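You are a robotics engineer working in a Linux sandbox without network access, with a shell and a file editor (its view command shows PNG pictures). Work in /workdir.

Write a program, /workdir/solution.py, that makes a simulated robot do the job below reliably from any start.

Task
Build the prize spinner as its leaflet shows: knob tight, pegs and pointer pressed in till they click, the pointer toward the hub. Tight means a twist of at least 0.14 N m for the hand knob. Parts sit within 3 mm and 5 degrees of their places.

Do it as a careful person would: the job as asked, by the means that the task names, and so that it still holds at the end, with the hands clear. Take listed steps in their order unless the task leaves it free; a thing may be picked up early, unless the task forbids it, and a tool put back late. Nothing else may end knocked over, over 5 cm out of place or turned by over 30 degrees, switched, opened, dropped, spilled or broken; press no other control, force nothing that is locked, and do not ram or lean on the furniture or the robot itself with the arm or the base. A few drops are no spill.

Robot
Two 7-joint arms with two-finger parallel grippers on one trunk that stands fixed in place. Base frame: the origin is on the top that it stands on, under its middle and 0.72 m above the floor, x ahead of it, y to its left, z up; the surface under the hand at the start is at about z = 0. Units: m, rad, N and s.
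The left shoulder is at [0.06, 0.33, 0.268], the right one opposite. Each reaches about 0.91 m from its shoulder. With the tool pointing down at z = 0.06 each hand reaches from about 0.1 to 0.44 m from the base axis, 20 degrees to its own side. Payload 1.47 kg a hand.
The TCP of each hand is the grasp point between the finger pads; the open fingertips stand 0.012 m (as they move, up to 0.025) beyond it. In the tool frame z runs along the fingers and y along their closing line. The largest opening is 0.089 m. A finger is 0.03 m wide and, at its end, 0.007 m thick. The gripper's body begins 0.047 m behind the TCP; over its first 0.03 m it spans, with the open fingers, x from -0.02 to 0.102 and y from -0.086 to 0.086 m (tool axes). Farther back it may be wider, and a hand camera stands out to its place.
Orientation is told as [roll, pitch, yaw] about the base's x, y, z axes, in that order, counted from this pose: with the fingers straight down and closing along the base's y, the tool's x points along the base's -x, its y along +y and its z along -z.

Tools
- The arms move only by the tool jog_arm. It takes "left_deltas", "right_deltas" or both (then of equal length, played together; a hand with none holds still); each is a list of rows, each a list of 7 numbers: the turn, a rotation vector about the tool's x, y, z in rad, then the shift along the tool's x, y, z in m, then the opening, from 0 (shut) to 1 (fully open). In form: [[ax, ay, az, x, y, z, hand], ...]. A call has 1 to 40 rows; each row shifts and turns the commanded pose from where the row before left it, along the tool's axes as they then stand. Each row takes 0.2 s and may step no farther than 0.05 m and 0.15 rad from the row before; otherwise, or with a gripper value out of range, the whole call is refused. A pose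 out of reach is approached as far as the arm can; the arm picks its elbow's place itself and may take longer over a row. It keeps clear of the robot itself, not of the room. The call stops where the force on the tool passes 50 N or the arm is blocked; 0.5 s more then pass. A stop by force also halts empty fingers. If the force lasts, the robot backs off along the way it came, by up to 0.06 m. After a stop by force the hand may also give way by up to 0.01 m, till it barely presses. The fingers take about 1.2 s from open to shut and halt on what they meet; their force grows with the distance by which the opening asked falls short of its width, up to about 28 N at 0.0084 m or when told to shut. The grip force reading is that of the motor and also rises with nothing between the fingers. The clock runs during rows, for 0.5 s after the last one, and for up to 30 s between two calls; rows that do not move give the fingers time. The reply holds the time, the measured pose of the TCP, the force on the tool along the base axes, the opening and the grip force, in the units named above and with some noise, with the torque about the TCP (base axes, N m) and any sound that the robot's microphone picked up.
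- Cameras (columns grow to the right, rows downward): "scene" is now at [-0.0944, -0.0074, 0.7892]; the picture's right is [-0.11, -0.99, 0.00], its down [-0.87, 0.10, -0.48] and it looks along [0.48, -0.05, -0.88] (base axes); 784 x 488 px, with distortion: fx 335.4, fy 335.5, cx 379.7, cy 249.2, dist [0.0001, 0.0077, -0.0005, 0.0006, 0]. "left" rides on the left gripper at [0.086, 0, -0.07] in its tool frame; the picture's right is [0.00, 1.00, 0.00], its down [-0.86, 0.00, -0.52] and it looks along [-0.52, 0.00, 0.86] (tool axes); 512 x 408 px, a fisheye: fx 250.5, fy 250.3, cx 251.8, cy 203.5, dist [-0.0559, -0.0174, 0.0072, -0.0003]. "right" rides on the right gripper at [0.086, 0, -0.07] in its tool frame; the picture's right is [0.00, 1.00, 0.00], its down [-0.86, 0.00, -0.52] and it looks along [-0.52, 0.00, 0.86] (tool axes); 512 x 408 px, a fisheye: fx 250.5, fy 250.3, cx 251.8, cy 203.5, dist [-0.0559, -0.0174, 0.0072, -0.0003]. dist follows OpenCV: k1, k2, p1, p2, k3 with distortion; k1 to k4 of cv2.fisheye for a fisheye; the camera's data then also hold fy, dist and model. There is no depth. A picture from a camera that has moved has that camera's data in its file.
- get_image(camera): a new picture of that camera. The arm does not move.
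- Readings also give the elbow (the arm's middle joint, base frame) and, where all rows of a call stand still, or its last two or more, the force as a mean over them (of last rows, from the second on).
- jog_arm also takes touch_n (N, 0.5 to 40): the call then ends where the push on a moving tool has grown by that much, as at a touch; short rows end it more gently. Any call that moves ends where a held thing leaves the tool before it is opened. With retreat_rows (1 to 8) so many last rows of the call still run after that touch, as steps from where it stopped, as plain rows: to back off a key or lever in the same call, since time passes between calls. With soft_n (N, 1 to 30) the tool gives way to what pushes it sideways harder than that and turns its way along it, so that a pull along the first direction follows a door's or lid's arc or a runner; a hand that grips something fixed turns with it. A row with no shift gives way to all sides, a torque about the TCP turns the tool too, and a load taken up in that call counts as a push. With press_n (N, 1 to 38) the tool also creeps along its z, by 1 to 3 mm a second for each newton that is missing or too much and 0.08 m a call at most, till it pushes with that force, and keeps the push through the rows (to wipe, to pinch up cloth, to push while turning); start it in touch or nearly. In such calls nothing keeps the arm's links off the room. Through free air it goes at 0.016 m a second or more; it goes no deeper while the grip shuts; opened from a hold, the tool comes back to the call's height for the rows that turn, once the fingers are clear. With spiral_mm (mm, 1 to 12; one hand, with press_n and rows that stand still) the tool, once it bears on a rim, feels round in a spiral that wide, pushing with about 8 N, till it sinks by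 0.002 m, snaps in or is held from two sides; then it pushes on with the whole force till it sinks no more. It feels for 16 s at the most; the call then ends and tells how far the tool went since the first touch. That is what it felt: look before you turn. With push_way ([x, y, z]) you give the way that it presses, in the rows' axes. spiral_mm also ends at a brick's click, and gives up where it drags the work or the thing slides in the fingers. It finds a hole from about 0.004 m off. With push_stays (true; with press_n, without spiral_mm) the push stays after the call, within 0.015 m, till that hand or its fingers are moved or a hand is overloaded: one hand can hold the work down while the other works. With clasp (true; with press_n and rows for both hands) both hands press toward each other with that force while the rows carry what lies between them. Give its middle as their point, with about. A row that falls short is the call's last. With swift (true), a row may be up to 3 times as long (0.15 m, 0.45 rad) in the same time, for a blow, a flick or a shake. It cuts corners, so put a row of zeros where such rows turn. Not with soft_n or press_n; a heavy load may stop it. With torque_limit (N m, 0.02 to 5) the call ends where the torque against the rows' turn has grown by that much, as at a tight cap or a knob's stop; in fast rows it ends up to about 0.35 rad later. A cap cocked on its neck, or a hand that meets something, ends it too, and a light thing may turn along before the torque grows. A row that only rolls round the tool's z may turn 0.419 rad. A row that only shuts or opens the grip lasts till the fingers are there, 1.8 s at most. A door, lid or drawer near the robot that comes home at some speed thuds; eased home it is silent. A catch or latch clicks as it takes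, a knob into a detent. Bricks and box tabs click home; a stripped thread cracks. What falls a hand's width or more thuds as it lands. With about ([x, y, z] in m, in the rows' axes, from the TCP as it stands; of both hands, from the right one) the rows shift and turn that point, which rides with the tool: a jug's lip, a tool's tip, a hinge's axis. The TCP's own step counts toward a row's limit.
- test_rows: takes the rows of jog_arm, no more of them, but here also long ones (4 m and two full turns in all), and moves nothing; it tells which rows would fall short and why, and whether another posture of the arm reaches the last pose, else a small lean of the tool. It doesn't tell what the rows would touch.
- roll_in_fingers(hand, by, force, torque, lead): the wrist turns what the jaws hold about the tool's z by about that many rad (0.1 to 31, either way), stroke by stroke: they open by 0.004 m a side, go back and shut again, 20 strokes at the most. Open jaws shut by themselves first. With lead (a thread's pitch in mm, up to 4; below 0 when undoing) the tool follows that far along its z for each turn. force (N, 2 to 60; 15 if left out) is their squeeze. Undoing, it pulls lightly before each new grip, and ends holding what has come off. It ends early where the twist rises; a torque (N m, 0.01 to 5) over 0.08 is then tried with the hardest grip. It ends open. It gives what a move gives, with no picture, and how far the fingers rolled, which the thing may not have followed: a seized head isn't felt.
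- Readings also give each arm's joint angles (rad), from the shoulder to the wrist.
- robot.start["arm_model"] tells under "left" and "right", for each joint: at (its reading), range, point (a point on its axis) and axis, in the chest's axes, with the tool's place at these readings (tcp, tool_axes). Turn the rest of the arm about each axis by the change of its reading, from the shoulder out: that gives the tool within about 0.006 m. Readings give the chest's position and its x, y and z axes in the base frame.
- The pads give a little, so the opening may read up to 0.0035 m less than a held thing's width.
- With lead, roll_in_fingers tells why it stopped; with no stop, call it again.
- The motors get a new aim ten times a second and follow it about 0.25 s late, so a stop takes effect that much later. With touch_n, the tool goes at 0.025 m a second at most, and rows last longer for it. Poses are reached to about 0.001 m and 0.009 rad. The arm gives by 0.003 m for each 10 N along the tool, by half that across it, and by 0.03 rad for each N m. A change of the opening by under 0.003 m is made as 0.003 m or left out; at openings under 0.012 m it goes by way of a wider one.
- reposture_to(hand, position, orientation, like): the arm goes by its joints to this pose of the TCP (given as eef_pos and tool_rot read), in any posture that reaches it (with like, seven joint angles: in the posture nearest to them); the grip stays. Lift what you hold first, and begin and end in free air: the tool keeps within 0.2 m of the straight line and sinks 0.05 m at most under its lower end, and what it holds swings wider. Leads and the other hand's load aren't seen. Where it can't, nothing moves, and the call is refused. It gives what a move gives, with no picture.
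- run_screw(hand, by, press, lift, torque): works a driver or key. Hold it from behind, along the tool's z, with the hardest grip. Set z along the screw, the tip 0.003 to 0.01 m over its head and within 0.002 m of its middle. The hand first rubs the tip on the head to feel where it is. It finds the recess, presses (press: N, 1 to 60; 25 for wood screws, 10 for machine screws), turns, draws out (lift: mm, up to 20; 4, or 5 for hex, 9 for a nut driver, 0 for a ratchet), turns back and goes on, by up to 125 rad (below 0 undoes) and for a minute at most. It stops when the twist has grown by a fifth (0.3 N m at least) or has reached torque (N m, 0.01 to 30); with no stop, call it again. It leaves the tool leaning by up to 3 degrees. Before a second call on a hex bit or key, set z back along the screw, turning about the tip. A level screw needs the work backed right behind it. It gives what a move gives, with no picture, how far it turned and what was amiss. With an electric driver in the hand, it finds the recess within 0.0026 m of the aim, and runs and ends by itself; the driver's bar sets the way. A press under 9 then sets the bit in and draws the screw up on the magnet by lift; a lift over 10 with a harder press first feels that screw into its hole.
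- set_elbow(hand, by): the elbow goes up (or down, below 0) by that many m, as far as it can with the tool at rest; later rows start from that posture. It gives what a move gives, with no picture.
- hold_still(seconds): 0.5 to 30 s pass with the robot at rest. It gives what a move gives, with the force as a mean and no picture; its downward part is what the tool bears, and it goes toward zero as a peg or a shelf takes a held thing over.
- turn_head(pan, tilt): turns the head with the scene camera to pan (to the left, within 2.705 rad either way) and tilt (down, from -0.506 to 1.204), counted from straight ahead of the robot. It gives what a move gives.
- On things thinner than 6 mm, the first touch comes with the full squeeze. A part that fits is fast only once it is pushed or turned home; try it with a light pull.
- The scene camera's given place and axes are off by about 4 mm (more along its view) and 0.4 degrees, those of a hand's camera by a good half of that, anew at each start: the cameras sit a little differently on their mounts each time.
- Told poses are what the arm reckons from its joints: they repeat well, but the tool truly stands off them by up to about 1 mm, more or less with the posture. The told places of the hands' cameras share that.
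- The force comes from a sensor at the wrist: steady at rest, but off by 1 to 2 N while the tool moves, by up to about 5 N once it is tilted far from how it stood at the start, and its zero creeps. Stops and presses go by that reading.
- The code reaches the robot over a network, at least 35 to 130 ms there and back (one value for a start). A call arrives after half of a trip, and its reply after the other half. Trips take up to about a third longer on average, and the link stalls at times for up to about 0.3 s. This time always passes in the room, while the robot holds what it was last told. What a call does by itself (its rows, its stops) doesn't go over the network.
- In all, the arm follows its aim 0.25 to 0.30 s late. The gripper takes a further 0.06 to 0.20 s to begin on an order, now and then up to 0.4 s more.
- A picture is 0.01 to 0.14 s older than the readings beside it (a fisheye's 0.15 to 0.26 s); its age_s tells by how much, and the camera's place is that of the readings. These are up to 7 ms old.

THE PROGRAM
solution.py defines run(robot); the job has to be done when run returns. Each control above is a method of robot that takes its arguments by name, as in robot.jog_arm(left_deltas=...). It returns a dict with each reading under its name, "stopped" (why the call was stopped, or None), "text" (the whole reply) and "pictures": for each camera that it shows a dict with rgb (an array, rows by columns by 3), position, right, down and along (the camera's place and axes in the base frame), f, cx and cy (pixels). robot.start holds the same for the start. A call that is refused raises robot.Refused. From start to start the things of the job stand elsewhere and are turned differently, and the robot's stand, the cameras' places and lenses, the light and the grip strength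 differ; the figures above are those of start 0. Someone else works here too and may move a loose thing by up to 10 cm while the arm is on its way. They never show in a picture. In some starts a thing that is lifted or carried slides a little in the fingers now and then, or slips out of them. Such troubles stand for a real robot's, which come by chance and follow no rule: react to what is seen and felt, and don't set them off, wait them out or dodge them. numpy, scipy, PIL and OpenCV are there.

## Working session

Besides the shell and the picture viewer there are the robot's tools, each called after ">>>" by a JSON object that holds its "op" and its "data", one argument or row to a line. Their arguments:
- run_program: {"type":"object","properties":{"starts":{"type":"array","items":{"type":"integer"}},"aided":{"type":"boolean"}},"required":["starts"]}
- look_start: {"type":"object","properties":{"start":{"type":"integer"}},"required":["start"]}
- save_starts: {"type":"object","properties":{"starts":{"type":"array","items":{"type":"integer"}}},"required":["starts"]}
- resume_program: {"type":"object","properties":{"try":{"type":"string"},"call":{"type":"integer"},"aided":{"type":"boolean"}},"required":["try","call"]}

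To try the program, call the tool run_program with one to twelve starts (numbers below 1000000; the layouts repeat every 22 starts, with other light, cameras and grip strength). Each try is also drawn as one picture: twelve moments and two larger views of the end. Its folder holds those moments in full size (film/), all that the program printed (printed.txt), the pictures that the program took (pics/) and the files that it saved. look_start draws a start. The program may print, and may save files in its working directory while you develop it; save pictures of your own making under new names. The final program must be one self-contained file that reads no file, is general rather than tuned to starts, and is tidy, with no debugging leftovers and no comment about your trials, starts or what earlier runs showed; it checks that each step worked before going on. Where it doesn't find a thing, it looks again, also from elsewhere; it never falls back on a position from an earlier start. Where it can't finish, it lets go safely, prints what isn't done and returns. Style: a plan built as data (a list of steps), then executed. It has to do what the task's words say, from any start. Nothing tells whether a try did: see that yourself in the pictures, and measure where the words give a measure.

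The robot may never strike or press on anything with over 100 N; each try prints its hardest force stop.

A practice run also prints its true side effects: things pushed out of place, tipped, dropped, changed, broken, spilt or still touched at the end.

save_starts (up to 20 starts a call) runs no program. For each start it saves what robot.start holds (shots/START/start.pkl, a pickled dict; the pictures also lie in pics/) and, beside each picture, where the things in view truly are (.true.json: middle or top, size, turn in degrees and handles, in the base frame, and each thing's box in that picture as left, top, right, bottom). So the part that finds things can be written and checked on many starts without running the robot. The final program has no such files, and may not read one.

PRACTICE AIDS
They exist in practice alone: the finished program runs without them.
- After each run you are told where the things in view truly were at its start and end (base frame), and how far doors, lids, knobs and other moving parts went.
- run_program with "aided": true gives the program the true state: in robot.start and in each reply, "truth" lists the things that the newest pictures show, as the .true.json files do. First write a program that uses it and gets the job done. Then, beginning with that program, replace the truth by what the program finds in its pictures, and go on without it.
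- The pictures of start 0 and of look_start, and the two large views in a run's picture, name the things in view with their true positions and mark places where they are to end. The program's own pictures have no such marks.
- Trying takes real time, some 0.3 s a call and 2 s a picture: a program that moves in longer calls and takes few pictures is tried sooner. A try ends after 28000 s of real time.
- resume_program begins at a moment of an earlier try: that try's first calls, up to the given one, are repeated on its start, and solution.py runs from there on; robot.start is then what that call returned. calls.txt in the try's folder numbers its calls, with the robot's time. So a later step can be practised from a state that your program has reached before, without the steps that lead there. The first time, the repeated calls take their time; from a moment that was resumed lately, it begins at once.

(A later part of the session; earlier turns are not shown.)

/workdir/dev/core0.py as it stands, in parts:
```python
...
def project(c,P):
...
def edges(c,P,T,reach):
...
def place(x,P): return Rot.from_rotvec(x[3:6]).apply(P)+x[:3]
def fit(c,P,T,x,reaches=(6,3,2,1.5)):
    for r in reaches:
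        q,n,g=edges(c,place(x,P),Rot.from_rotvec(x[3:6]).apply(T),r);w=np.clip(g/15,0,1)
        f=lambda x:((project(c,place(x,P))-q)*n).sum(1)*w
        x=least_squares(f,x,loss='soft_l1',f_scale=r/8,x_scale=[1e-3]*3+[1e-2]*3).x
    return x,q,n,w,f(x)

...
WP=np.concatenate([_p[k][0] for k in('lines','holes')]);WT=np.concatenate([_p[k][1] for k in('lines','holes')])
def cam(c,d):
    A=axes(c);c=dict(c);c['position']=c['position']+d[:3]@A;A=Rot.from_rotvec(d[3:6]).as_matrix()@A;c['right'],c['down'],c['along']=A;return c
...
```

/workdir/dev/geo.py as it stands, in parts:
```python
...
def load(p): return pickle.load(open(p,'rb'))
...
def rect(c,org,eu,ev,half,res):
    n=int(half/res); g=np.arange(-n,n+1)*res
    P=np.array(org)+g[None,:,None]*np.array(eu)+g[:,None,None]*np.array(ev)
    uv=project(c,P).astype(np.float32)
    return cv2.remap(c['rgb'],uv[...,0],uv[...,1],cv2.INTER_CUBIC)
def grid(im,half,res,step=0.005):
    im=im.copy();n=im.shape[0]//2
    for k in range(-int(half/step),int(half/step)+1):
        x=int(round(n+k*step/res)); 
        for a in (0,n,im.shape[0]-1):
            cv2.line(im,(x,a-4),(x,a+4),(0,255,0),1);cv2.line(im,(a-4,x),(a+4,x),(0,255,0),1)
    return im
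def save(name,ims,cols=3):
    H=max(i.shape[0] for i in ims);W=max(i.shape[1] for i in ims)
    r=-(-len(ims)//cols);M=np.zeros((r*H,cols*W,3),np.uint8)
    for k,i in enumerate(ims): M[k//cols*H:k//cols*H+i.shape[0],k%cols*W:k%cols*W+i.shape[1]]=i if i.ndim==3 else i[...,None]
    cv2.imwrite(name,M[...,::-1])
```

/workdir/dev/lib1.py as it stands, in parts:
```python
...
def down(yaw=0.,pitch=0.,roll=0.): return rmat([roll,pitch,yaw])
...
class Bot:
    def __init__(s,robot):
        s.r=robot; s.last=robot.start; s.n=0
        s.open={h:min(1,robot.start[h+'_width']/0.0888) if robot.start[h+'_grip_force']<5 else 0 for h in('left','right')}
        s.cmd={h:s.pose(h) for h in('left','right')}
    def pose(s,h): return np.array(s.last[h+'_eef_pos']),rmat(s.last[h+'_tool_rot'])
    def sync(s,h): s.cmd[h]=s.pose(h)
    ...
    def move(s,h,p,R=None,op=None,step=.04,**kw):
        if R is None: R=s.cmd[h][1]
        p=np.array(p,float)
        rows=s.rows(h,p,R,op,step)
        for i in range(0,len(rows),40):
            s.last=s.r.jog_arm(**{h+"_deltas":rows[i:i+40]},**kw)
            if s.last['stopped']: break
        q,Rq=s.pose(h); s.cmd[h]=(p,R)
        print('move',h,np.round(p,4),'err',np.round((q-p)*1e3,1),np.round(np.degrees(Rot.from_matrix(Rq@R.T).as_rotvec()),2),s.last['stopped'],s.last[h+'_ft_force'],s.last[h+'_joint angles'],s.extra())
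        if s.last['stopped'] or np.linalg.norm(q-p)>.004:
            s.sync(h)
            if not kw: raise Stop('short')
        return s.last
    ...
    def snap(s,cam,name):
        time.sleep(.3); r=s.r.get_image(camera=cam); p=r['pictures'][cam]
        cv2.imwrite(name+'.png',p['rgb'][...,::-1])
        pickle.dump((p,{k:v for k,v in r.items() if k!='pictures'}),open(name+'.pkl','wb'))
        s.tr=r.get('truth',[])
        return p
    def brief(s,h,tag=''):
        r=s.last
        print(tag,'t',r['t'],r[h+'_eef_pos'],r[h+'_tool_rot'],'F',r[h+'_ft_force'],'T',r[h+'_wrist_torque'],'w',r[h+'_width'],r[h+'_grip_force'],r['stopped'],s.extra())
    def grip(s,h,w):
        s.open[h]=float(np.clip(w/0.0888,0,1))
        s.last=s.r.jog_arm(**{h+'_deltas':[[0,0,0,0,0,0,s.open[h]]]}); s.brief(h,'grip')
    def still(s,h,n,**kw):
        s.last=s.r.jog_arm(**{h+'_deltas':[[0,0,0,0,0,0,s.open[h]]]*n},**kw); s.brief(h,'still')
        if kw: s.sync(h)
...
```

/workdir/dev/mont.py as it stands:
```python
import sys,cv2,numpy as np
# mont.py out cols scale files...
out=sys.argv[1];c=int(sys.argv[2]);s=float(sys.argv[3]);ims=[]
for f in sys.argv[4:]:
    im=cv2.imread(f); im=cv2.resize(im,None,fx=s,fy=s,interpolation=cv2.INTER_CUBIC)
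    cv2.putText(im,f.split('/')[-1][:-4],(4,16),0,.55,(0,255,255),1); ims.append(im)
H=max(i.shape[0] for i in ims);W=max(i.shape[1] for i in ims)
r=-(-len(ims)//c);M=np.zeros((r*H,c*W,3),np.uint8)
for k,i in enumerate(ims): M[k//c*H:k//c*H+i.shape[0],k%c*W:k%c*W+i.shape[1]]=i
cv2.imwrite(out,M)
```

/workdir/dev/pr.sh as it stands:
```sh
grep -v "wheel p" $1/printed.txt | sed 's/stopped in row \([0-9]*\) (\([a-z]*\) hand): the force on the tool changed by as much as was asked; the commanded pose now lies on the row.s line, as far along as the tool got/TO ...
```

View /workdir/v/a.png

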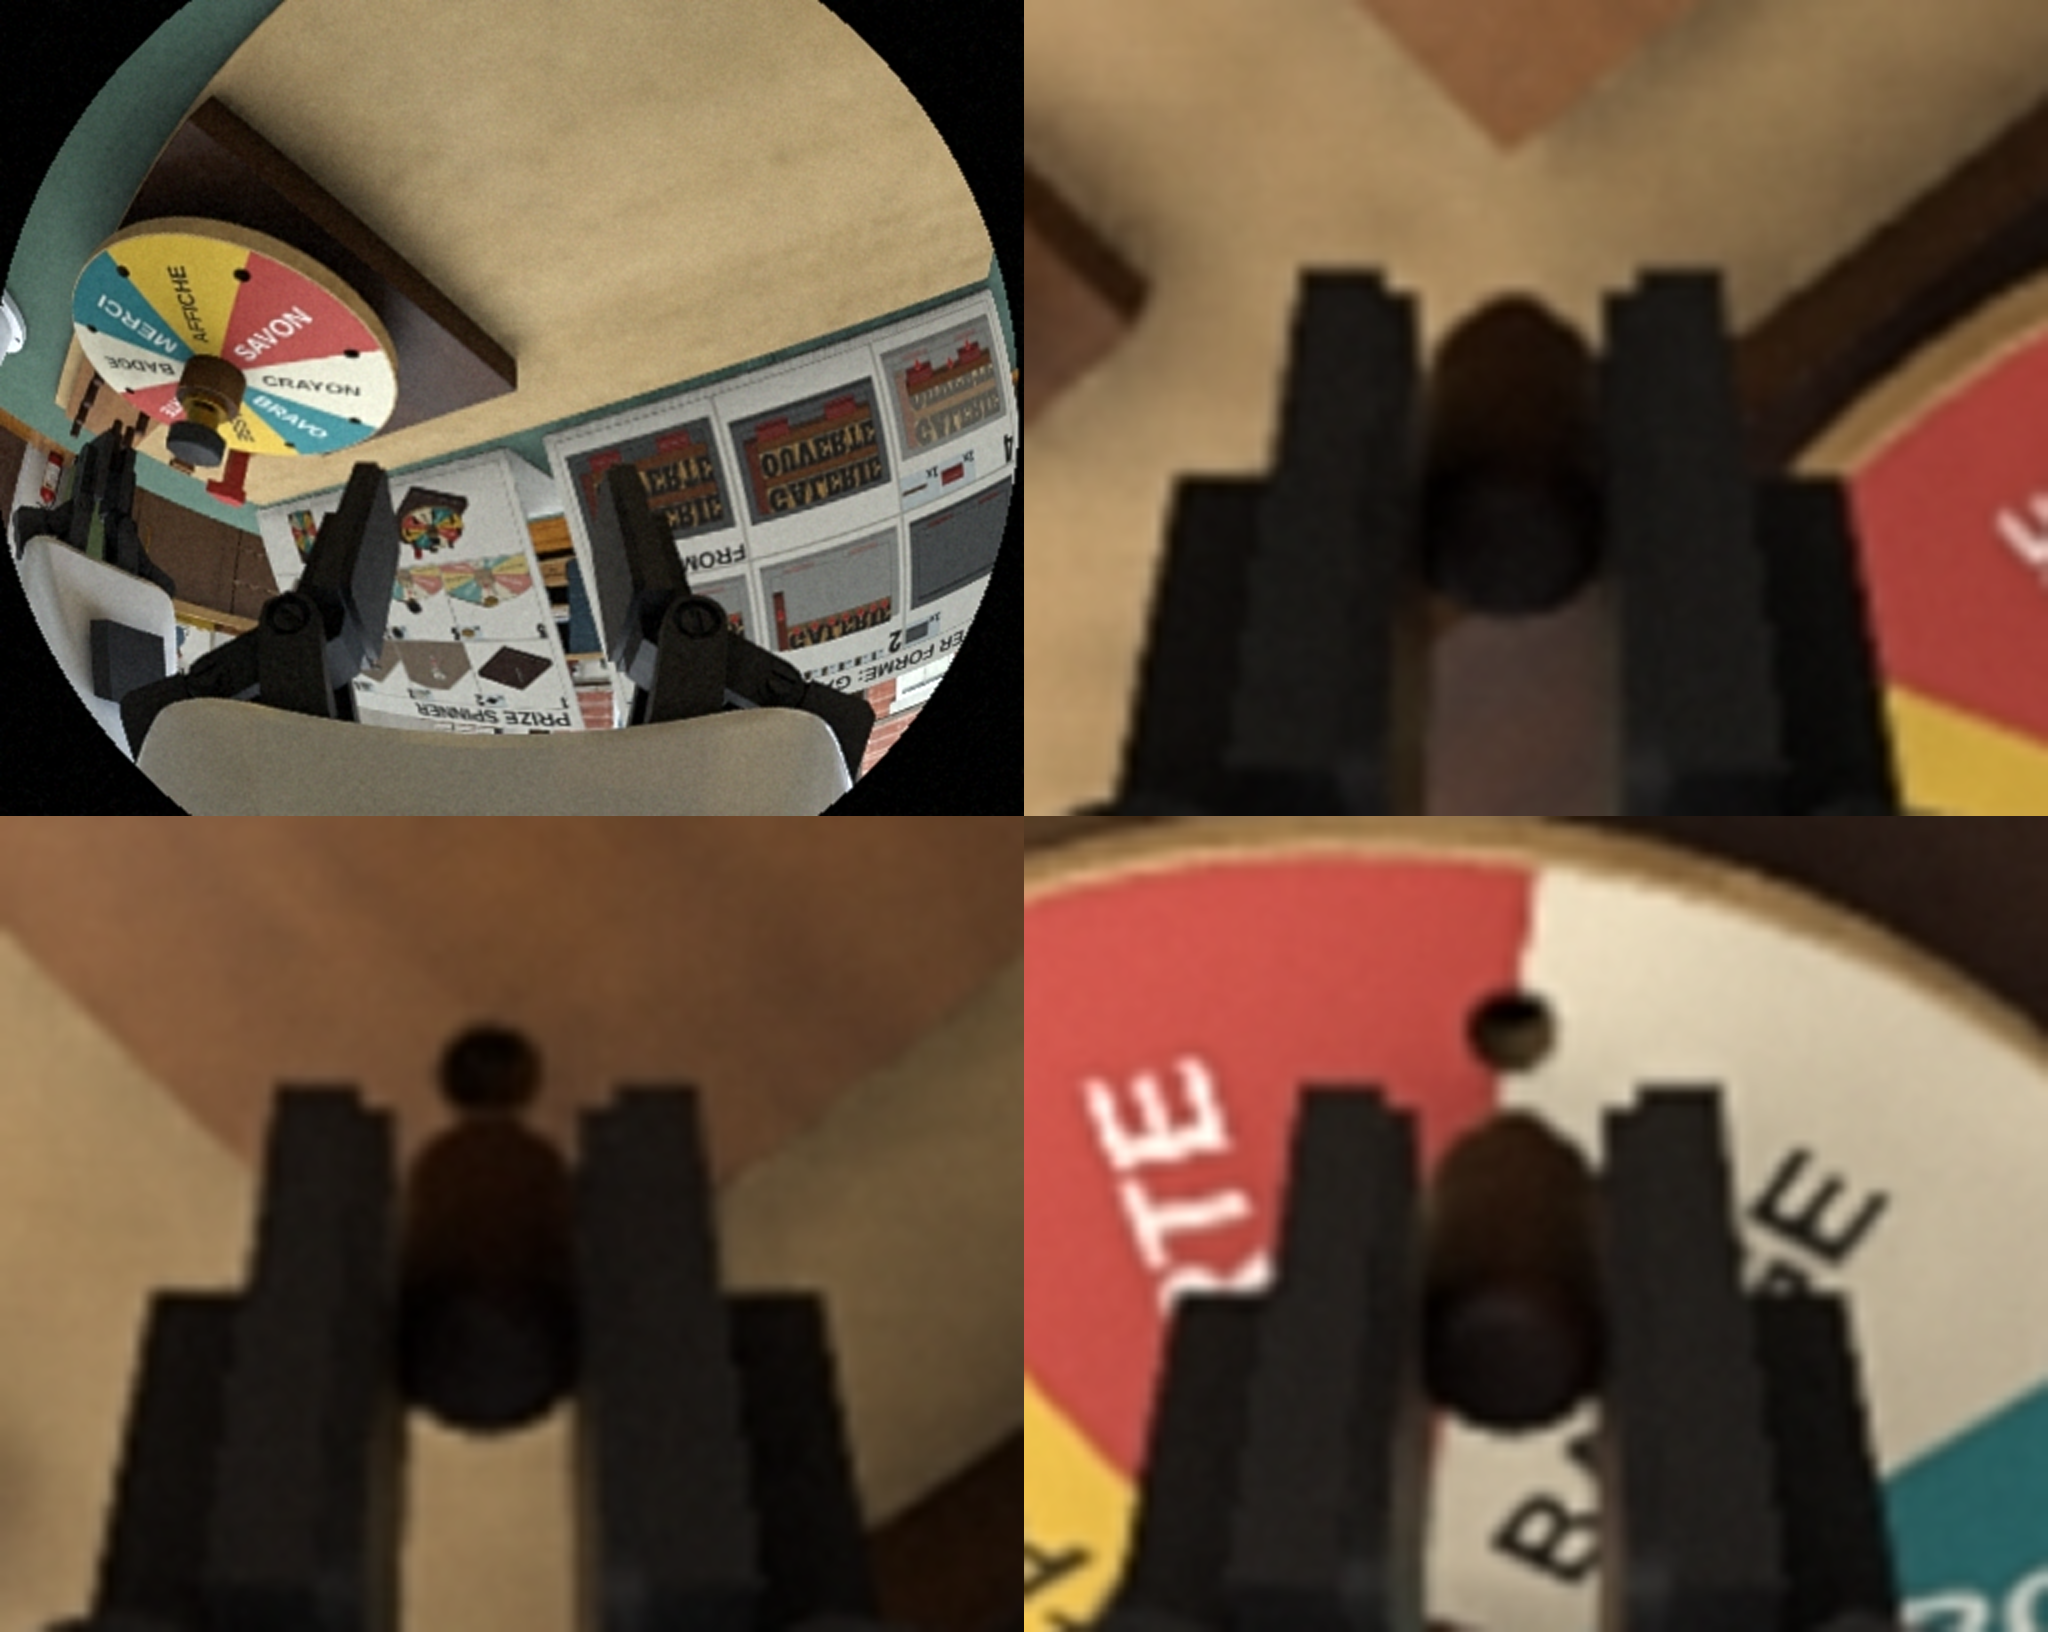

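```bash
cd /workdir && sed -i "s/if not kw: raise Stop('short')/if not kw and s.strict: raise Stop('short')/; s/s.r=robot; s.last=robot.start; s.n=0/s.r=robot; s.last=robot.start; s.n=0; s.strict=True/" dev/lib1.py && cat dev/lib1.py dev/core0.py > solution.py && cat >> solution.py <<'E'
def run(robot):
    b=Bot(robot); h='right'; b.strict=False
    R=down(1.3,.2)
    def pegs(): print([(t['centre'],t['tilt'],t['foot_top_z']) for t in b.tr if t['name']=='wheel peg' and t['centre'][2]>.05],[(t['name'],t['centre'],t['yaw'],t['tilt']) for t in b.tr if 'painted' in t['name'] or 'plinth' in t['name']])
    for k in range(12):
        b.last=robot.jog_arm(right_deltas=[[0,0,0,*(R.T@[0,0,-.0015]),0]]); b.brief(h)
        b.snap(h,f'p{k}'); pegs()
        if 'click' in b.last['text'] or b.last['right_ft_force'][2]>32: break
    print(b.last['text'])
    b.still(h,3)
    b.last=robot.jog_arm(right_deltas=[[0,0,0,*(R.T@[0,0,.003]),0]]); b.brief(h)
    b.grip(h,.026); b.sync(h)
    b.move(h,b.cmd[h][0]+[0,0,.06]); b.snap(h,'after'); pegs()
E
```

```text
(no output)
```

>>> {"op": "resume_program", "data": {
  "try": "runs/011_start0",
  "call": 150,
  "aided": true
}}

```text
start 0: the program ran to its end; ended at 358 s after 29 calls; force stops 0; side effects: none; picture: runs/012_start0/film.png
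truly, at the start (base frame, m): spinner plinth middle [0.304, -0.084, 0.055], turned -91.0 degrees; axle collar middle [0.233, 0.322, 0.019], turned -91.0 degrees; thrust bearing middle [0.232, 0.247, 0.017], turned -91.0 degrees; thick washer middle [0.366, -0.402, 0.022], turned -91.0 degrees; painted wheel middle [0.405, 0.268, 0.026], turned -91.0 degrees; wheel peg middle [0.222, -0.228, 0.029], turned -1.0 degrees; wheel peg middle [0.222, -0.286, 0.029], turned -1.0 degrees; wheel peg middle [0.221, -0.344, 0.029], turned -1.0 degrees; wheel peg middle [0.221, -0.402, 0.029], turned -1.0 degrees; wheel peg middle [0.282, -0.228, 0.029], turned -1.0 degrees; wheel peg middle [0.282, -0.286, 0.029], turned -1.0 degrees; wheel peg middle [0.281, -0.344, 0.029], turned -1.0 degrees; wheel peg middle [0.281, -0.402, 0.029], turned -1.0 degrees; hand knob middle [0.367, -0.324, 0.023], turned -1.0 degrees; wheel pointer middle [0.366, -0.244, 0.046], turned -91.0 degrees; spinner board middle [0.344, -0.034, 0.013], turned -91.0 degrees
truly, at the end (base frame, m): spinner plinth middle [0.303, -0.077, 0.055], turned -92.0 degrees; thick washer middle [0.279, -0.077, 0.088], turned -12.0 degrees; painted wheel middle [0.278, -0.077, 0.072], turned -89.0 degrees; wheel peg middle [0.223, -0.228, 0.029], turned -1.0 degrees; wheel peg middle [0.222, -0.286, 0.029], turned -1.0 degrees; wheel peg middle [0.222, -0.344, 0.029], turned -1.0 degrees; wheel peg middle [0.221, -0.402, 0.029], turned -1.0 degrees; wheel peg middle [0.246, -0.187, 0.018], turned 0.0 degrees; wheel peg middle [0.282, -0.286, 0.029], turned -1.0 degrees; wheel peg middle [0.282, -0.344, 0.029], turned -1.0 degrees; wheel peg middle [0.281, -0.402, 0.029], turned -1.0 degrees; hand knob middle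 [0.278, -0.077, 0.102], turned 127.0 degrees; wheel pointer middle [0.366, -0.244, 0.046], turned -91.0 degrees; spinner board middle [0.344, -0.034, 0.013], turned -91.0 degrees; leaflet middle [0.632, 0.17, 0.133], turned -90.0 degrees; leaflet middle [0.626, -0.291, 0.133], turned -92.0 degrees
0.14, 0.09, 0.01] w 0.0115 28.0 None []
[([0.247, -0.148, 0.08], 8, [0.064, 0.096])] [('spinner plinth', [0.303, -0.078, 0.055], -92.0, 0), ('painted wheel', [0.278, -0.077, 0.073], -88.0, 2)]
 t 350.4 [0.2479, -0.1422, 0.0935] [-0.005, 0.197, 1.297] F [0.7, 0.2, 17.2] T [-0.1, 0.13, -0.01] w 0.0115 27.7 None []
[([0.247, -0.148, 0.08], 8, [0.064, 0.096])] [('spinner plinth', [0.303, -0.078, 0.055], -92.0, 0), ('painted wheel', [0.278, -0.077, 0.073], -88.0, 2)]
 t 351.5 [0.2484, -0.1423, 0.0928] [-0.005, 0.197, 1.295] F [0.3, -1.0, 18.8] T [-0.09, 0.09, -0.02] w 0.0115 28.1 None []
[([0.247, -0.148, 0.08], 8, [0.064, 0.096])] [('spinner plinth', [0.303, -0.078, 0.055], -92.0, 0), ('painted wheel', [0.278, -0.077, 0.073], -88.0, 3)]
 t 352.6 [0.2487, -0.1424, 0.0925] [-0.005, 0.197, 1.297] F [-1.1, -2.7, 23.3] T [-0.09, 0.07, 0.01] w 0.0115 27.7 None []
[([0.247, -0.148, 0.08], 8, [0.064, 0.096])] [('spinner plinth', [0.303, -0.077, 0.055], -92.0, 0), ('painted wheel', [0.278, -0.077, 0.072], -88.0, 3)]
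t: 352.6
left_eef_pos: [0.2998, 0.0792, 0.1697]
left_tool_rot: [0.002, -0.501, -0.597]
left_ft_force: [-0.3, 0.7, 0.2]
left_wrist_torque: [-0.07, -0.02, -0.03]
left_width: 0.0508
left_grip_force: 0.1
left_joint angles: [0.733, -0.658, 0.127, 2.986, -0.141, 0.326, -2.763]
left_elbow: [-0.0469, 0.417, 0.5319]
right_eef_pos: [0.2487, -0.1424, 0.0925]
right_tool_rot: [-0.005, 0.197, 1.297]
right_ft_force: [-1.1, -2.7, 23.3]
right_wrist_torque: [-0.09, 0.07, 0.01]
right_width: 0.0115
right_grip_force: 27.7
right_joint angles: [-0.017, -0.506, 0.915, 2.763, 0.374, 0.92, 2.382]
right_elbow: [-0.053, -0.2859, 0.5399]
right joints allow a turn about the tool's z of: [1.222, -5.934]
chest position: [-0.0001, -0.0001, 0.268]
chest axes: [[1.0, 0.0, 0.0002], [0.0, 1.0, -0.0001], [-0.0002, 0.0001, 1.0]]
head pan, tilt: [-0.113, 1.066]
still t 354.1 [0.2488, -0.1424, 0.0925] [-0.005, 0.197, 1.297] F [-0.8, -2.4, 23.1] T [-0.12, 0.07, 0.01] w 0.0115 27.8 None []
 t 354.9 [0.248, -0.1422, 0.0928] [-0.005, 0.197, 1.297] F [0.9, 0.6, 15.1] T [-0.04, 0.04, 0.0] w 0.0115 28.1 None []
grip t 357.0 [0.2482, -0.1424, 0.0939] [-0.005, 0.197, 1.297] F [0.4, 0.3, 0.5] T [-0.08, 0.08, 0.01] w 0.0264 0.0 None ['heard: thud']
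move right [ 0.2482 -0.1424  0.1539] err [-2.4 -1.9 -7.5] [-0.18  0.22  0.02] None [0.4, 0.1, 0.1] [0.042, -0.656, 0.789, 2.693, 0.365, 1.147, 2.335] []
[] [('spinner plinth', [0.303, -0.077, 0.055], -92.0, 0), ('painted wheel', [0.278, -0.077, 0.072], -89.0, 0)]
```

```bash
cd /workdir && sh dev/pr.sh runs/012_start0 | head -24; python dev/mont.py v/a.png 3 1 runs/012_start0/{p0,p2,p4,p7,p11,after}.png
```

```text
 t 340.3 [0.2469, -0.1434, 0.1057] [-0.007, 0.202, 1.295] F [-0.2, -0.7, 12.1] T [-0.15, 0.14, 0.0] w 0.0115 28.0 None []
[([0.246, -0.148, 0.08], 4, [0.065, 0.096])] [('spinner plinth', [0.303, -0.078, 0.055], -92.0, 0), ('painted wheel', [0.278, -0.077, 0.073], -89.0, 2)]
 t 341.4 [0.2473, -0.1427, 0.1043] [-0.009, 0.199, 1.295] F [0.7, 0.0, 13.2] T [-0.12, 0.14, -0.01] w 0.0115 27.8 None []
[([0.246, -0.148, 0.08], 7, [0.064, 0.096])] [('spinner plinth', [0.303, -0.078, 0.055], -92.0, 0), ('painted wheel', [0.278, -0.077, 0.073], -89.0, 2)]
 t 342.6 [0.2472, -0.1421, 0.1036] [-0.005, 0.199, 1.297] F [1.2, 0.3, 13.7] T [-0.18, 0.19, -0.03] w 0.0115 27.9 None []
[([0.246, -0.148, 0.08], 8, [0.064, 0.096])] [('spinner plinth', [0.303, -0.078, 0.055], -92.0, 0), ('painted wheel', [0.278, -0.077, 0.073], -89.0, 2)]
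 t 343.7 [0.2477, -0.1418, 0.1021] [-0.004, 0.199, 1.297] F [0.7, 0.2, 14.2] T [-0.12, 0.13, -0.01] w 0.0115 27.7 None []
[([0.246, -0.147, 0.08], 9, [0.064, 0.096])] [('spinner plinth', [0.303, -0.078, 0.055], -92.0, 0), ('painted wheel', [0.278, -0.077, 0.073], -89.0, 2)]
 t 344.8 [0.2474, -0.142, 0.1008] [-0.005, 0.197, 1.297] F [1.0, 0.6, 14.7] T [-0.08, 0.12, 0.0] w 0.0115 27.8 None []
[([0.246, -0.147, 0.08], 9, [0.064, 0.096])] [('spinner plinth', [0.303, -0.078, 0.055], -92.0, 0), ('painted wheel', [0.278, -0.077, 0.073], -89.0, 2)]
 t 345.9 [0.2475, -0.1421, 0.0995] [-0.005, 0.197, 1.297] F [0.8, 0.2, 15.1] T [-0.04, 0.08, 0.0] w 0.0115 27.5 None []
[([0.246, -0.148, 0.08], 8, [0.064, 0.096])] [('spinner plinth', [0.303, -0.078, 0.055], -92.0, 0), ('painted wheel', [0.278, -0.077, 0.073], -89.0, 2)]
 t 347.0 [0.2481, -0.1423, 0.0977] [-0.004, 0.199, 1.297] F [0.0, 0.2, 15.9] T [-0.13, 0.1, 0.0] w 0.0115 28.2 None []
[([0.247, -0.148, 0.08], 8, [0.064, 0.096])] [('spinner plinth', [0.303, -0.078, 0.055], -92.0, 0), ('painted wheel', [0.278, -0.077, 0.073], -88.0, 2)]
 t 348.1 [0.2484, -0.1422, 0.096] [-0.005, 0.201, 1.297] F [-0.1, -0.5, 16.1] T [-0.19, 0.07, 0.01] w 0.0115 28.3 None []
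[([0.247, -0.148, 0.08], 8, [0.064, 0.096])] [('spinner plinth', [0.303, -0.078, 0.055], -92.0, 0), ('painted wheel', [0.278, -0.077, 0.073], -88.0, 2)]
 t 349.3 [0.2485, -0.1423, 0.0957] [-0.005, 0.199, 1.297] F [0.2, 0.1, 16.7] T [-0.14, 0.09, 0.01] w 0.0115 28.0 None []
[([0.247, -0.148, 0.08], 8, [0.064, 0.096])] [('spinner plinth', [0.303, -0.078, 0.055], -92.0, 0), ('painted wheel', [0.278, -0.077, 0.073], -88.0, 2)]
 t 350.4 [0.2479, -0.1422, 0.0935] [-0.005, 0.197, 1.297] F [0.7, 0.2, 17.2] T [-0.1, 0.13, -0.01] w 0.0115 27.7 None []
[([0.247, -0.148, 0.08], 8, [0.064, 0.096])] [('spinner plinth', [0.303, -0.078, 0.055], -92.0, 0), ('painted wheel', [0.278, -0.077, 0.073], -88.0, 2)]
 t 351.5 [0.2484, -0.1423, 0.0928] [-0.005, 0.197, 1.295] F [0.3, -1.0, 18.8] T [-0.09, 0.09, -0.02] w 0.0115 28.1 None []
[([0.247, -0.148, 0.08], 8, [0.064, 0.096])] [('spinner plinth', [0.303, -0.078, 0.055], -92.0, 0), ('painted wheel', [0.278, -0.077, 0.073], -88.0, 3)]
 t 352.6 [0.2487, -0.1424, 0.0925] [-0.005, 0.197, 1.297] F [-1.1, -2.7, 23.3] T [-0.09, 0.07, 0.01] w 0.0115 27.7 None []
[([0.247, -0.148, 0.08], 8, [0.064, 0.096])] [('spinner plinth', [0.303, -0.077, 0.055], -92.0, 0), ('painted wheel', [0.278, -0.077, 0.072], -88.0, 3)]
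```

View /workdir/v/a.png

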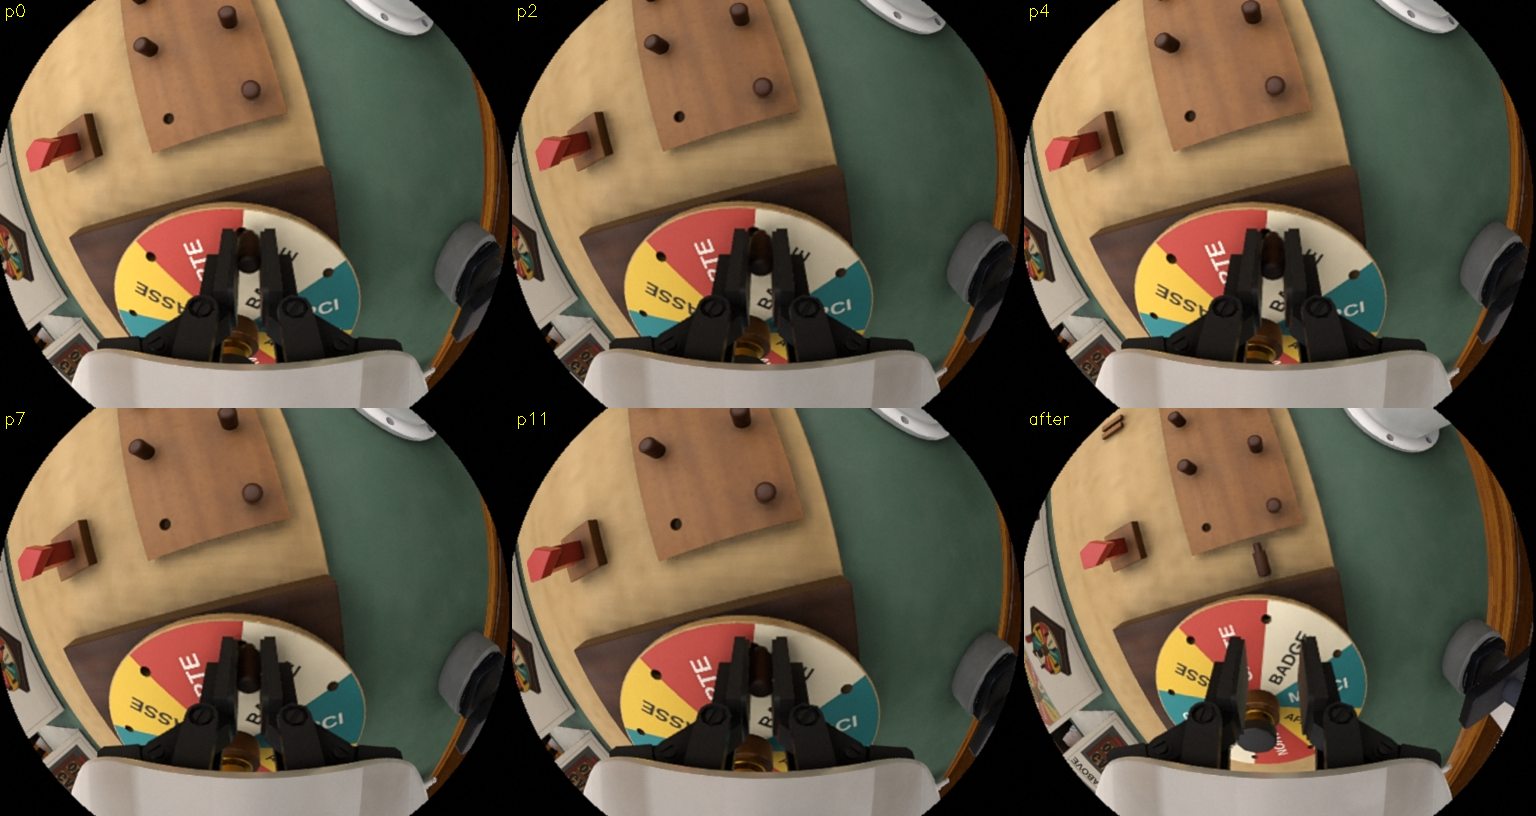

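```bash
cd /workdir && cat > dev/t1.py <<'E'
import sys; sys.path.insert(0,'dev')
exec(open('dev/lib1.py').read()); exec(open('dev/core0.py').read())
from geo import load,rect,grid,save
d=np.r_[np.array([1.3498,0.1687,0.3812])/1e3,np.radians([-0.0213,-0.1495,-0.1574])]
for n in ['011_start0/peg0_held','011_start0/peg0_over','011_start0/peg0_over2','012_start0/p0','012_start0/after']:
    p,r=load(f'runs/{n}.pkl'); c=cam(p,d)
    print(n,[(t['name'],t['centre'],t['yaw'],t['tilt']) for t in r['truth'] if 'painted' in t['name'] or (t['name']=='wheel peg' and t['centre'][2]>.05)])
    x,q,nn,w,res=fit(c,WP,WT,np.array([.278,-.077,.068,0,0,-.03]))
    print(x[:3]*1e3,np.degrees(x[3:]),res.std(),np.median(abs(res)))
ims=[grid(rect(c,[.246,-.187,.018],[1,0,0],[0,-1,0],.025,.0001),.025,.0001)]
for n in ['011_start0/peg0_over','011_start0/peg0_over2','012_start0/p0']:
    p,r=load(f'runs/{n}.pkl'); c=cam(p,d)
    ims.append(grid(rect(c,[.245,-.149,.068 if n[2]=='1' else .065],[1,0,0],[0,-1,0],.025,.0001),.025,.0001))
ims=[np.uint8(255*(i/255.)**.6) for i in ims]
save('v/a.png',ims,2)
E
python dev/t1.py
```

```text
011_start0/peg0_held [('painted wheel', [0.278, -0.077, 0.072], -93.0, 0), ('wheel peg', [0.283, -0.228, 0.138], 0.0, 0)]
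[278.3369 -77.5325  68.0313] [-0.1528  0.1548 -2.7588] 0.7575892121883504 0.13613791069010528
011_start0/peg0_over [('painted wheel', [0.278, -0.077, 0.072], -93.0, 0), ('wheel peg', [0.244, -0.149, 0.104], 26.0, 0)]
[278.8298 -77.4369  68.5196] [-0.0668 -0.4635 -3.0997] 0.9006111444167378 0.2402755054724907
011_start0/peg0_over2 [('painted wheel', [0.278, -0.077, 0.072], -93.0, 0), ('wheel peg', [0.245, -0.149, 0.086], 26.0, 0)]
[278.2243 -77.2984  67.6249] [-1.1473 -0.3187 -3.0661] 0.865774762678412 0.2609476968078943
012_start0/p0 [('painted wheel', [0.278, -0.077, 0.073], -89.0, 2), ('wheel peg', [0.246, -0.148, 0.08], 28.0, 4)]
[278.5343 -77.2258  68.5277] [ 1.8229 -1.1636  1.1299] 0.8832632671278007 0.16592286044850307
012_start0/after [('painted wheel', [0.278, -0.077, 0.072], -89.0, 0)]
[278.8484 -76.9903  68.5037] [-0.06   -0.1318  1.2126] 0.46564136889832247 0.13922658536044302
```

View /workdir/v/a.png

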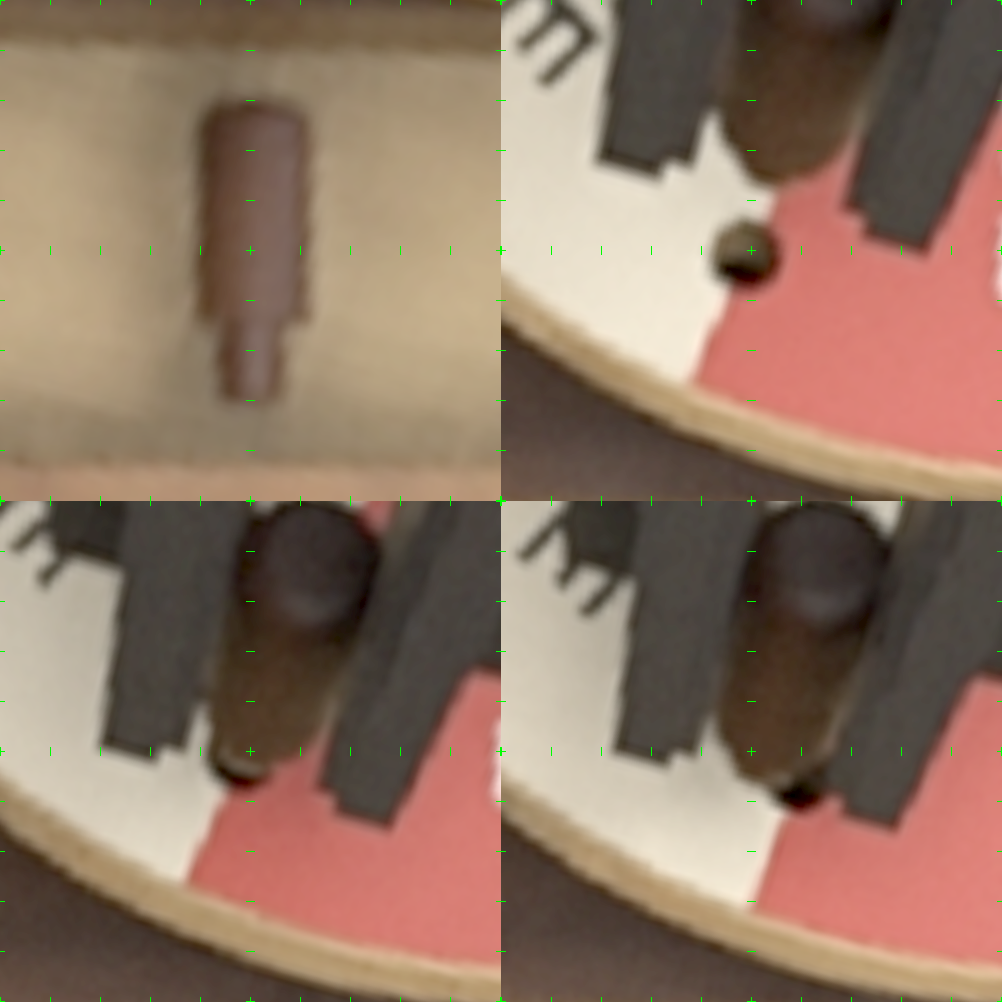

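```bash
cd /workdir && cat > dev/core1.py <<'E'
def wfit(c,x,reaches=(6,3,2,1.5)):
    img=cv2.GaussianBlur(c['rgb'],(0,0),.7).astype(np.float32).max(2)
    for r in reaches:
        q,n,g=edges(c,place(x,WP),Rot.from_rotvec(x[3:6]).apply(WT),r);w=np.clip(g/15,0,1)
        S=lambda p: cv2.remap(img,p[:,:1].astype(np.float32),p[:,1:].astype(np.float32),cv2.INTER_LINEAR)[:,0]
        a,b=S(q+2*n),S(q-2*n)
        nl=128
        ok=np.r_[np.minimum(a,b)[:nl]>80,np.maximum(a,b)[nl:]>80]
        w=w*ok
        f=lambda x:((project(c,place(x,WP))-q)*n).sum(1)*w
        x=least_squares(f,x,loss='cauchy',f_scale=r/6,x_scale=[1e-3]*3+[1e-2]*3).x
    return x,np.median(abs(f(x)[w>.3])),(w>.3).sum()
def pegfit(c,foot,ax=Z,show=None):
    """foot shift in camera-horizontal plane"""
    foot=np.array(foot,float)
    v=np.array(c['position'])-foot;v[2]=0;v/=np.linalg.norm(v);s=np.cross(Z,v)
    def arc(r,z,a0,a1,n):
        a=np.linspace(a0,a1,n);u=np.cos(a)[:,None]*v+np.sin(a)[:,None]*s
        return r*u+z*Z,np.cross(Z,u)
    parts=[arc(.0031,.0004,-.7,.7,5),arc(.00575,.008,.6,1.3,4),arc(.00575,.008,-1.3,-.6,4),arc(.00575,.029,np.pi-.9,np.pi+.9,9)]
    P=np.concatenate([p[0] for p in parts]);T=np.concatenate([p[1] for p in parts])
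    x=np.zeros(3)
    pl=lambda x: foot+x[0]*v+x[1]*s+P+x[2]*P[:,2:]*v
    for r in(3,2,1.5):
        q,n,g=edges(c,pl(x),T,r);w=np.clip(g/10,0,1)
        f=lambda x:np.r_[((project(c,pl(x))-q)*n).sum(1)*w,x[2]*2]
        x=least_squares(f,x,loss='cauchy',f_scale=r/6,x_scale=[1e-3,1e-3,1e-2]).x
    return foot+x[0]*v+x[1]*s,x,f(x)
E
cat > dev/t1.py <<'E'
import sys; sys.path.insert(0,'dev')
exec(open('dev/lib1.py').read()); exec(open('dev/core0.py').read()); exec(open('dev/core1.py').read())
from geo import load,rect,grid,save
d=np.r_[np.array([1.3498,0.1687,0.3812])/1e3,np.radians([-0.0213,-0.1495,-0.1574])]
for n in ['011_start0/peg0_held','011_start0/peg0_over','011_start0/peg0_over2','012_start0/p0','012_start0/after']:
    p,r=load(f'runs/{n}.pkl'); c=cam(p,d)
    x,m,k=wfit(c,np.array([.278,-.077,.068,0,0,-.03]))
    a=np.pi/8+5*np.pi/4
    print(n,x[:3]*1e3,np.degrees(x[3:]),m,k,place(x,np.array([.08*np.cos(a),.08*np.sin(a),0]))*1e3)
for n,f in [('011_start0/peg0_held',[.2825,-.2285,.123]),('011_start0/peg0_over',[.2445,-.149,.0891]),('011_start0/peg0_over2',[.245,-.149,.0713])]:
    p,r=load(f'runs/{n}.pkl'); c=cam(p,d)
    print(pegfit(c,f))
E
python dev/t1.py
```

```text
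011_start0/peg0_held [278.2384 -77.2064  68.0297] [ 0.0054 -0.0632 -2.6571] 0.12173919953352696 128 [ 244.2303 -149.6181   67.9872]
011_start0/peg0_over [278.3904 -77.3765  68.6137] [ 0.0125 -0.1556 -2.7171] 0.11218071783813188 122 [ 244.3067 -149.7525   68.5099]
011_start0/peg0_over2 [278.0294 -77.1989  68.5067] [ 0.1528 -0.0496 -2.6354] 0.0886652182178283 116 [ 244.0488 -149.6231   68.2836]
012_start0/p0 [278.5228 -77.271   68.7628] [ 2.0953 -0.9751  1.278 ] 0.11339394620664023 114 [ 249.5912 -151.7866   65.5416]
012_start0/after [278.8564 -76.9602  68.4785] [-0.0454 -0.1021  1.2133] 0.11803983360760954 139 [ 249.8136 -151.5023   68.4842]
(array([ 0.283 , -0.2282,  0.123 ]), array([-0.0006,  0.0002,  0.0315]), array([-0.0429,  0.0797,  0.1426, -0.0176, -0.0518,  0.0743, -0.0827, -0.1011, -0.5221, -0.8014, -0.1417,  0.0654, -0.0151,  0.3147, -0.1385,  0.4846, -0.0476, -0.0337, -0.1803,  0.1711,  0.0741,
       -0.2527,  0.0631]))
(array([ 0.2438, -0.1496,  0.0891]), array([ 0.0008, -0.0005,  0.0401]), array([-0.0418,  0.1154,  0.2651,  0.0518, -0.1543,  0.1565, -0.0506, -0.1061, -0.49  , -0.9827, -0.4219, -0.0661, -0.0634, -0.0085, -0.4833,  0.0052, -0.0799,  0.2113, -0.0223,  0.1305, -0.0236,
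       -0.4867,  0.0803]))
(array([ 0.2446, -0.1499,  0.0713]), array([ 0.001 , -0.0001,  0.0213]), array([ 0.3055,  0.181 , -0.0148,  0.0386,  2.0187, -0.1285, -0.0961, -0.1201, -0.4742, -1.4387, -0.7818, -0.4143,  2.1456,  0.063 , -0.042 ,  0.1134, -0.0331,  0.1856, -0.1757, -0.0231, -0.1245,
       -0.7573,  0.0426]))
```

```bash
cd /workdir && cat dev/lib1.py dev/core0.py dev/core1.py > solution.py && cat >> solution.py <<'E'
def run(robot):
    b=Bot(robot); h='right'; b.strict=False
    d=np.r_[np.array([1.3498,0.1687,0.3812])/1e3,np.radians([-0.0213,-0.1495,-0.1574])]
    R=down(1.3,.2); b.cmd[h]=(np.array([.2456,-.1447,.112]),R)
    x=np.array([.278,-.077,.068,0,0,-.045]); a=np.pi/8+5*np.pi/4
    def pegs(): print('    ',[(t['centre'],t['tilt'],t['foot_top_z']) for t in b.tr if t['name']=='wheel peg' and t['centre'][2]>.05],[(t['centre'],t['yaw'],t['tilt']) for t in b.tr if 'painted' in t['name']])
    b.move(h,b.cmd[h][0]+[0,0,.012]); p,Rm=b.pose(h)
    c=cam(b.snap(h,'a'),d); x,m,k=wfit(c,x); hole=place(x,np.array([.08*np.cos(a),.08*np.sin(a),0]))
    foot,xx,_=pegfit(c,p+[-.001,-.005,-.041]); print('hole',hole*1e3,'foot',foot*1e3,xx); ft=Rm.T@(foot-p)
    def goto(f):
        aim=f-R@ft
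        b.move(h,aim,R)
        for i in range(4):
            p,Rm=b.pose(h); e=(p+Rm@ft-f); e[2]=0
            print('  foot err',e*1e3)
            if np.linalg.norm(e)<.0003: break
            aim=aim-.7*e; b.move(h,aim,R)
    goto(hole+[0,0,.0015])
    for k in range(16):
        b.move(h,b.cmd[h][0]+[0,0,-.001]); p,Rm=b.pose(h)
        c=cam(b.snap(h,f'p{k}'),d); x,m,_=wfit(c,x); hole=place(x,np.array([.08*np.cos(a),.08*np.sin(a),0]))
        print('   foot-hole',(p+Rm@ft-hole)*1e3,'wheel',np.degrees(x[3:])); pegs()
        if 'click' in b.last['text'] or b.last['right_ft_force'][2]>13: break
E
```

```text
(no output)
```

>>> {"op": "resume_program", "data": {
  "try": "runs/011_start0",
  "call": 144,
  "aided": true
}}

```text
start 0: the program ran to its end; ended at 358 s after 37 calls; force stops 0; side effects: spinner peg4 is still touched; picture: runs/013_start0/film.png
truly, at the start (base frame, m): spinner plinth middle [0.304, -0.084, 0.055], turned -91.0 degrees; axle collar middle [0.233, 0.322, 0.019], turned -91.0 degrees; thrust bearing middle [0.232, 0.247, 0.017], turned -91.0 degrees; thick washer middle [0.366, -0.402, 0.022], turned -91.0 degrees; painted wheel middle [0.405, 0.268, 0.026], turned -91.0 degrees; wheel peg middle [0.222, -0.228, 0.029], turned -1.0 degrees; wheel peg middle [0.222, -0.286, 0.029], turned -1.0 degrees; wheel peg middle [0.221, -0.344, 0.029], turned -1.0 degrees; wheel peg middle [0.221, -0.402, 0.029], turned -1.0 degrees; wheel peg middle [0.282, -0.228, 0.029], turned -1.0 degrees; wheel peg middle [0.282, -0.286, 0.029], turned -1.0 degrees; wheel peg middle [0.281, -0.344, 0.029], turned -1.0 degrees; wheel peg middle [0.281, -0.402, 0.029], turned -1.0 degrees; hand knob middle [0.367, -0.324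, 0.023], turned -1.0 degrees; wheel pointer middle [0.366, -0.244, 0.046], turned -91.0 degrees; spinner board middle [0.344, -0.034, 0.013], turned -91.0 degrees
truly, at the end (base frame, m): spinner plinth middle [0.303, -0.078, 0.055], turned -92.0 degrees; thick washer middle [0.278, -0.077, 0.088], turned -15.0 degrees; painted wheel middle [0.278, -0.077, 0.073], turned -92.0 degrees; wheel peg middle [0.223, -0.228, 0.029], turned -1.0 degrees; wheel peg middle [0.222, -0.286, 0.029], turned -1.0 degrees; wheel peg middle [0.222, -0.344, 0.029], turned -1.0 degrees; wheel peg middle [0.221, -0.402, 0.029], turned -1.0 degrees; wheel peg middle [0.245, -0.148, 0.076], turned 28.0 degrees; wheel peg middle [0.282, -0.287, 0.029], turned -1.0 degrees; wheel peg middle [0.282, -0.345, 0.029], turned -1.0 degrees; wheel peg middle [0.281, -0.402, 0.029], turned -1.0 degrees; hand knob middle [0.278, -0.077, 0.102], turned 127.0 degrees; wheel pointer middle [0.366, -0.244, 0.046], turned -91.0 degrees; spinner board middle [0.344, -0.034, 0.013], turned -91.0 degrees; leaflet middle [0.632, 0.17, 0.133], turned -90.0 degrees; leaflet middle [0.626, -0.291, 0.133], turned -92.0 degrees
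, 0.073], -93.0, 2)]
move right [ 0.2448 -0.1449  0.1027] err [0.3 0.7 2.3] [-0.14  0.15 -0.19] None [-0.2, -0.7, 5.7] [0.01, -0.553, 0.878, 2.754, 0.382, 0.986, 2.367] []
   foot-hole [ 0.1031  0.5177 -1.728 ] wheel [ 2.0225 -0.9216 -3.0632]
     [([0.244, -0.149, 0.078], 0, [0.063, 0.094])] [([0.278, -0.077, 0.073], -93.0, 2)]
move right [ 0.2448 -0.1449  0.1017] err [0.8 0.4 2.7] [-0.06  0.02 -0.11] None [0.0, -0.2, 7.4] [0.01, -0.553, 0.878, 2.756, 0.382, 0.983, 2.363] []
   foot-hole [ 0.0216  0.3452 -2.3   ] wheel [ 2.1301 -0.8587 -2.7161]
     [([0.244, -0.149, 0.078], 0, [0.063, 0.093])] [([0.278, -0.077, 0.073], -93.0, 2)]
move right [ 0.2448 -0.1449  0.1007] err [1.1 0.5 3.4] [-0.14  0.15 -0.14] None [-0.7, -1.4, 8.4] [0.007, -0.55, 0.88, 2.754, 0.38, 0.983, 2.367] []
   foot-hole [ 0.2038  0.7278 -2.59  ] wheel [ 2.1484 -0.8455 -2.6363]
     [([0.244, -0.149, 0.078], 0, [0.063, 0.093])] [([0.278, -0.077, 0.073], -93.0, 2)]
move right [ 0.2448 -0.1449  0.0997] err [0.8 0.8 3.6] [-0.06  0.02 -0.11] None [0.5, -0.4, 9.0] [0.009, -0.548, 0.883, 2.758, 0.382, 0.976, 2.367] []
   foot-hole [ 0.0531  0.9335 -3.3454] wheel [ 2.2849 -0.8394 -2.7468]
     [([0.244, -0.149, 0.077], 1, [0.062, 0.092])] [([0.278, -0.077, 0.073], -93.0, 2)]
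move right [ 0.2448 -0.1449  0.0987] err [1.4 1.1 3.9] [-0.06  0.02 -0.11] None [-0.5, -0.6, 10.3] [0.005, -0.545, 0.883, 2.756, 0.38, 0.974, 2.368] []
   foot-hole [ 0.3872  1.4898 -3.7652] wheel [ 2.3963 -0.8238 -2.3408]
     [([0.245, -0.149, 0.076], 2, [0.061, 0.092])] [([0.278, -0.077, 0.073], -92.0, 2)]
move right [ 0.2462 -0.1438  0.1016] err [-0.2  0.4  0.3] [ 0.1  -0.08  0.01] None [-0.3, -0.5, 12.1] [0.005, -0.541, 0.887, 2.756, 0.38, 0.969, 2.37] []
   foot-hole [ 0.1772  1.7753 -4.325 ] wheel [ 2.4131 -0.9085 -2.456 ]
     [([0.245, -0.148, 0.076], 4, [0.061, 0.092])] [([0.278, -0.077, 0.073], -92.0, 2)]
move right [ 0.2462 -0.1438  0.1006] err [0.  0.3 1.2] [ 0.1  -0.08  0.01] None [-0.2, 0.0, 12.9] [0.005, -0.541, 0.887, 2.758, 0.382, 0.967, 2.368] []
   foot-hole [ 0.0108  1.7477 -4.3977] wheel [ 2.4005 -0.9013 -2.2489]
     [([0.245, -0.148, 0.076], 4, [0.06, 0.092])] [([0.278, -0.077, 0.073], -92.0, 2)]
move right [ 0.2462 -0.1438  0.0996] err [0.5 0.4 1.2] [ 0.19 -0.17  0.08] None [-0.2, 0.0, 13.2] [0.002, -0.538, 0.888, 2.758, 0.38, 0.962, 2.37] []
   foot-hole [ 0.492   2.011  -5.4441] wheel [ 2.4542 -0.8988 -1.9577]
     [([0.245, -0.148, 0.076], 4, [0.06, 0.091])] [([0.278, -0.077, 0.073], -92.0, 2)]
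```

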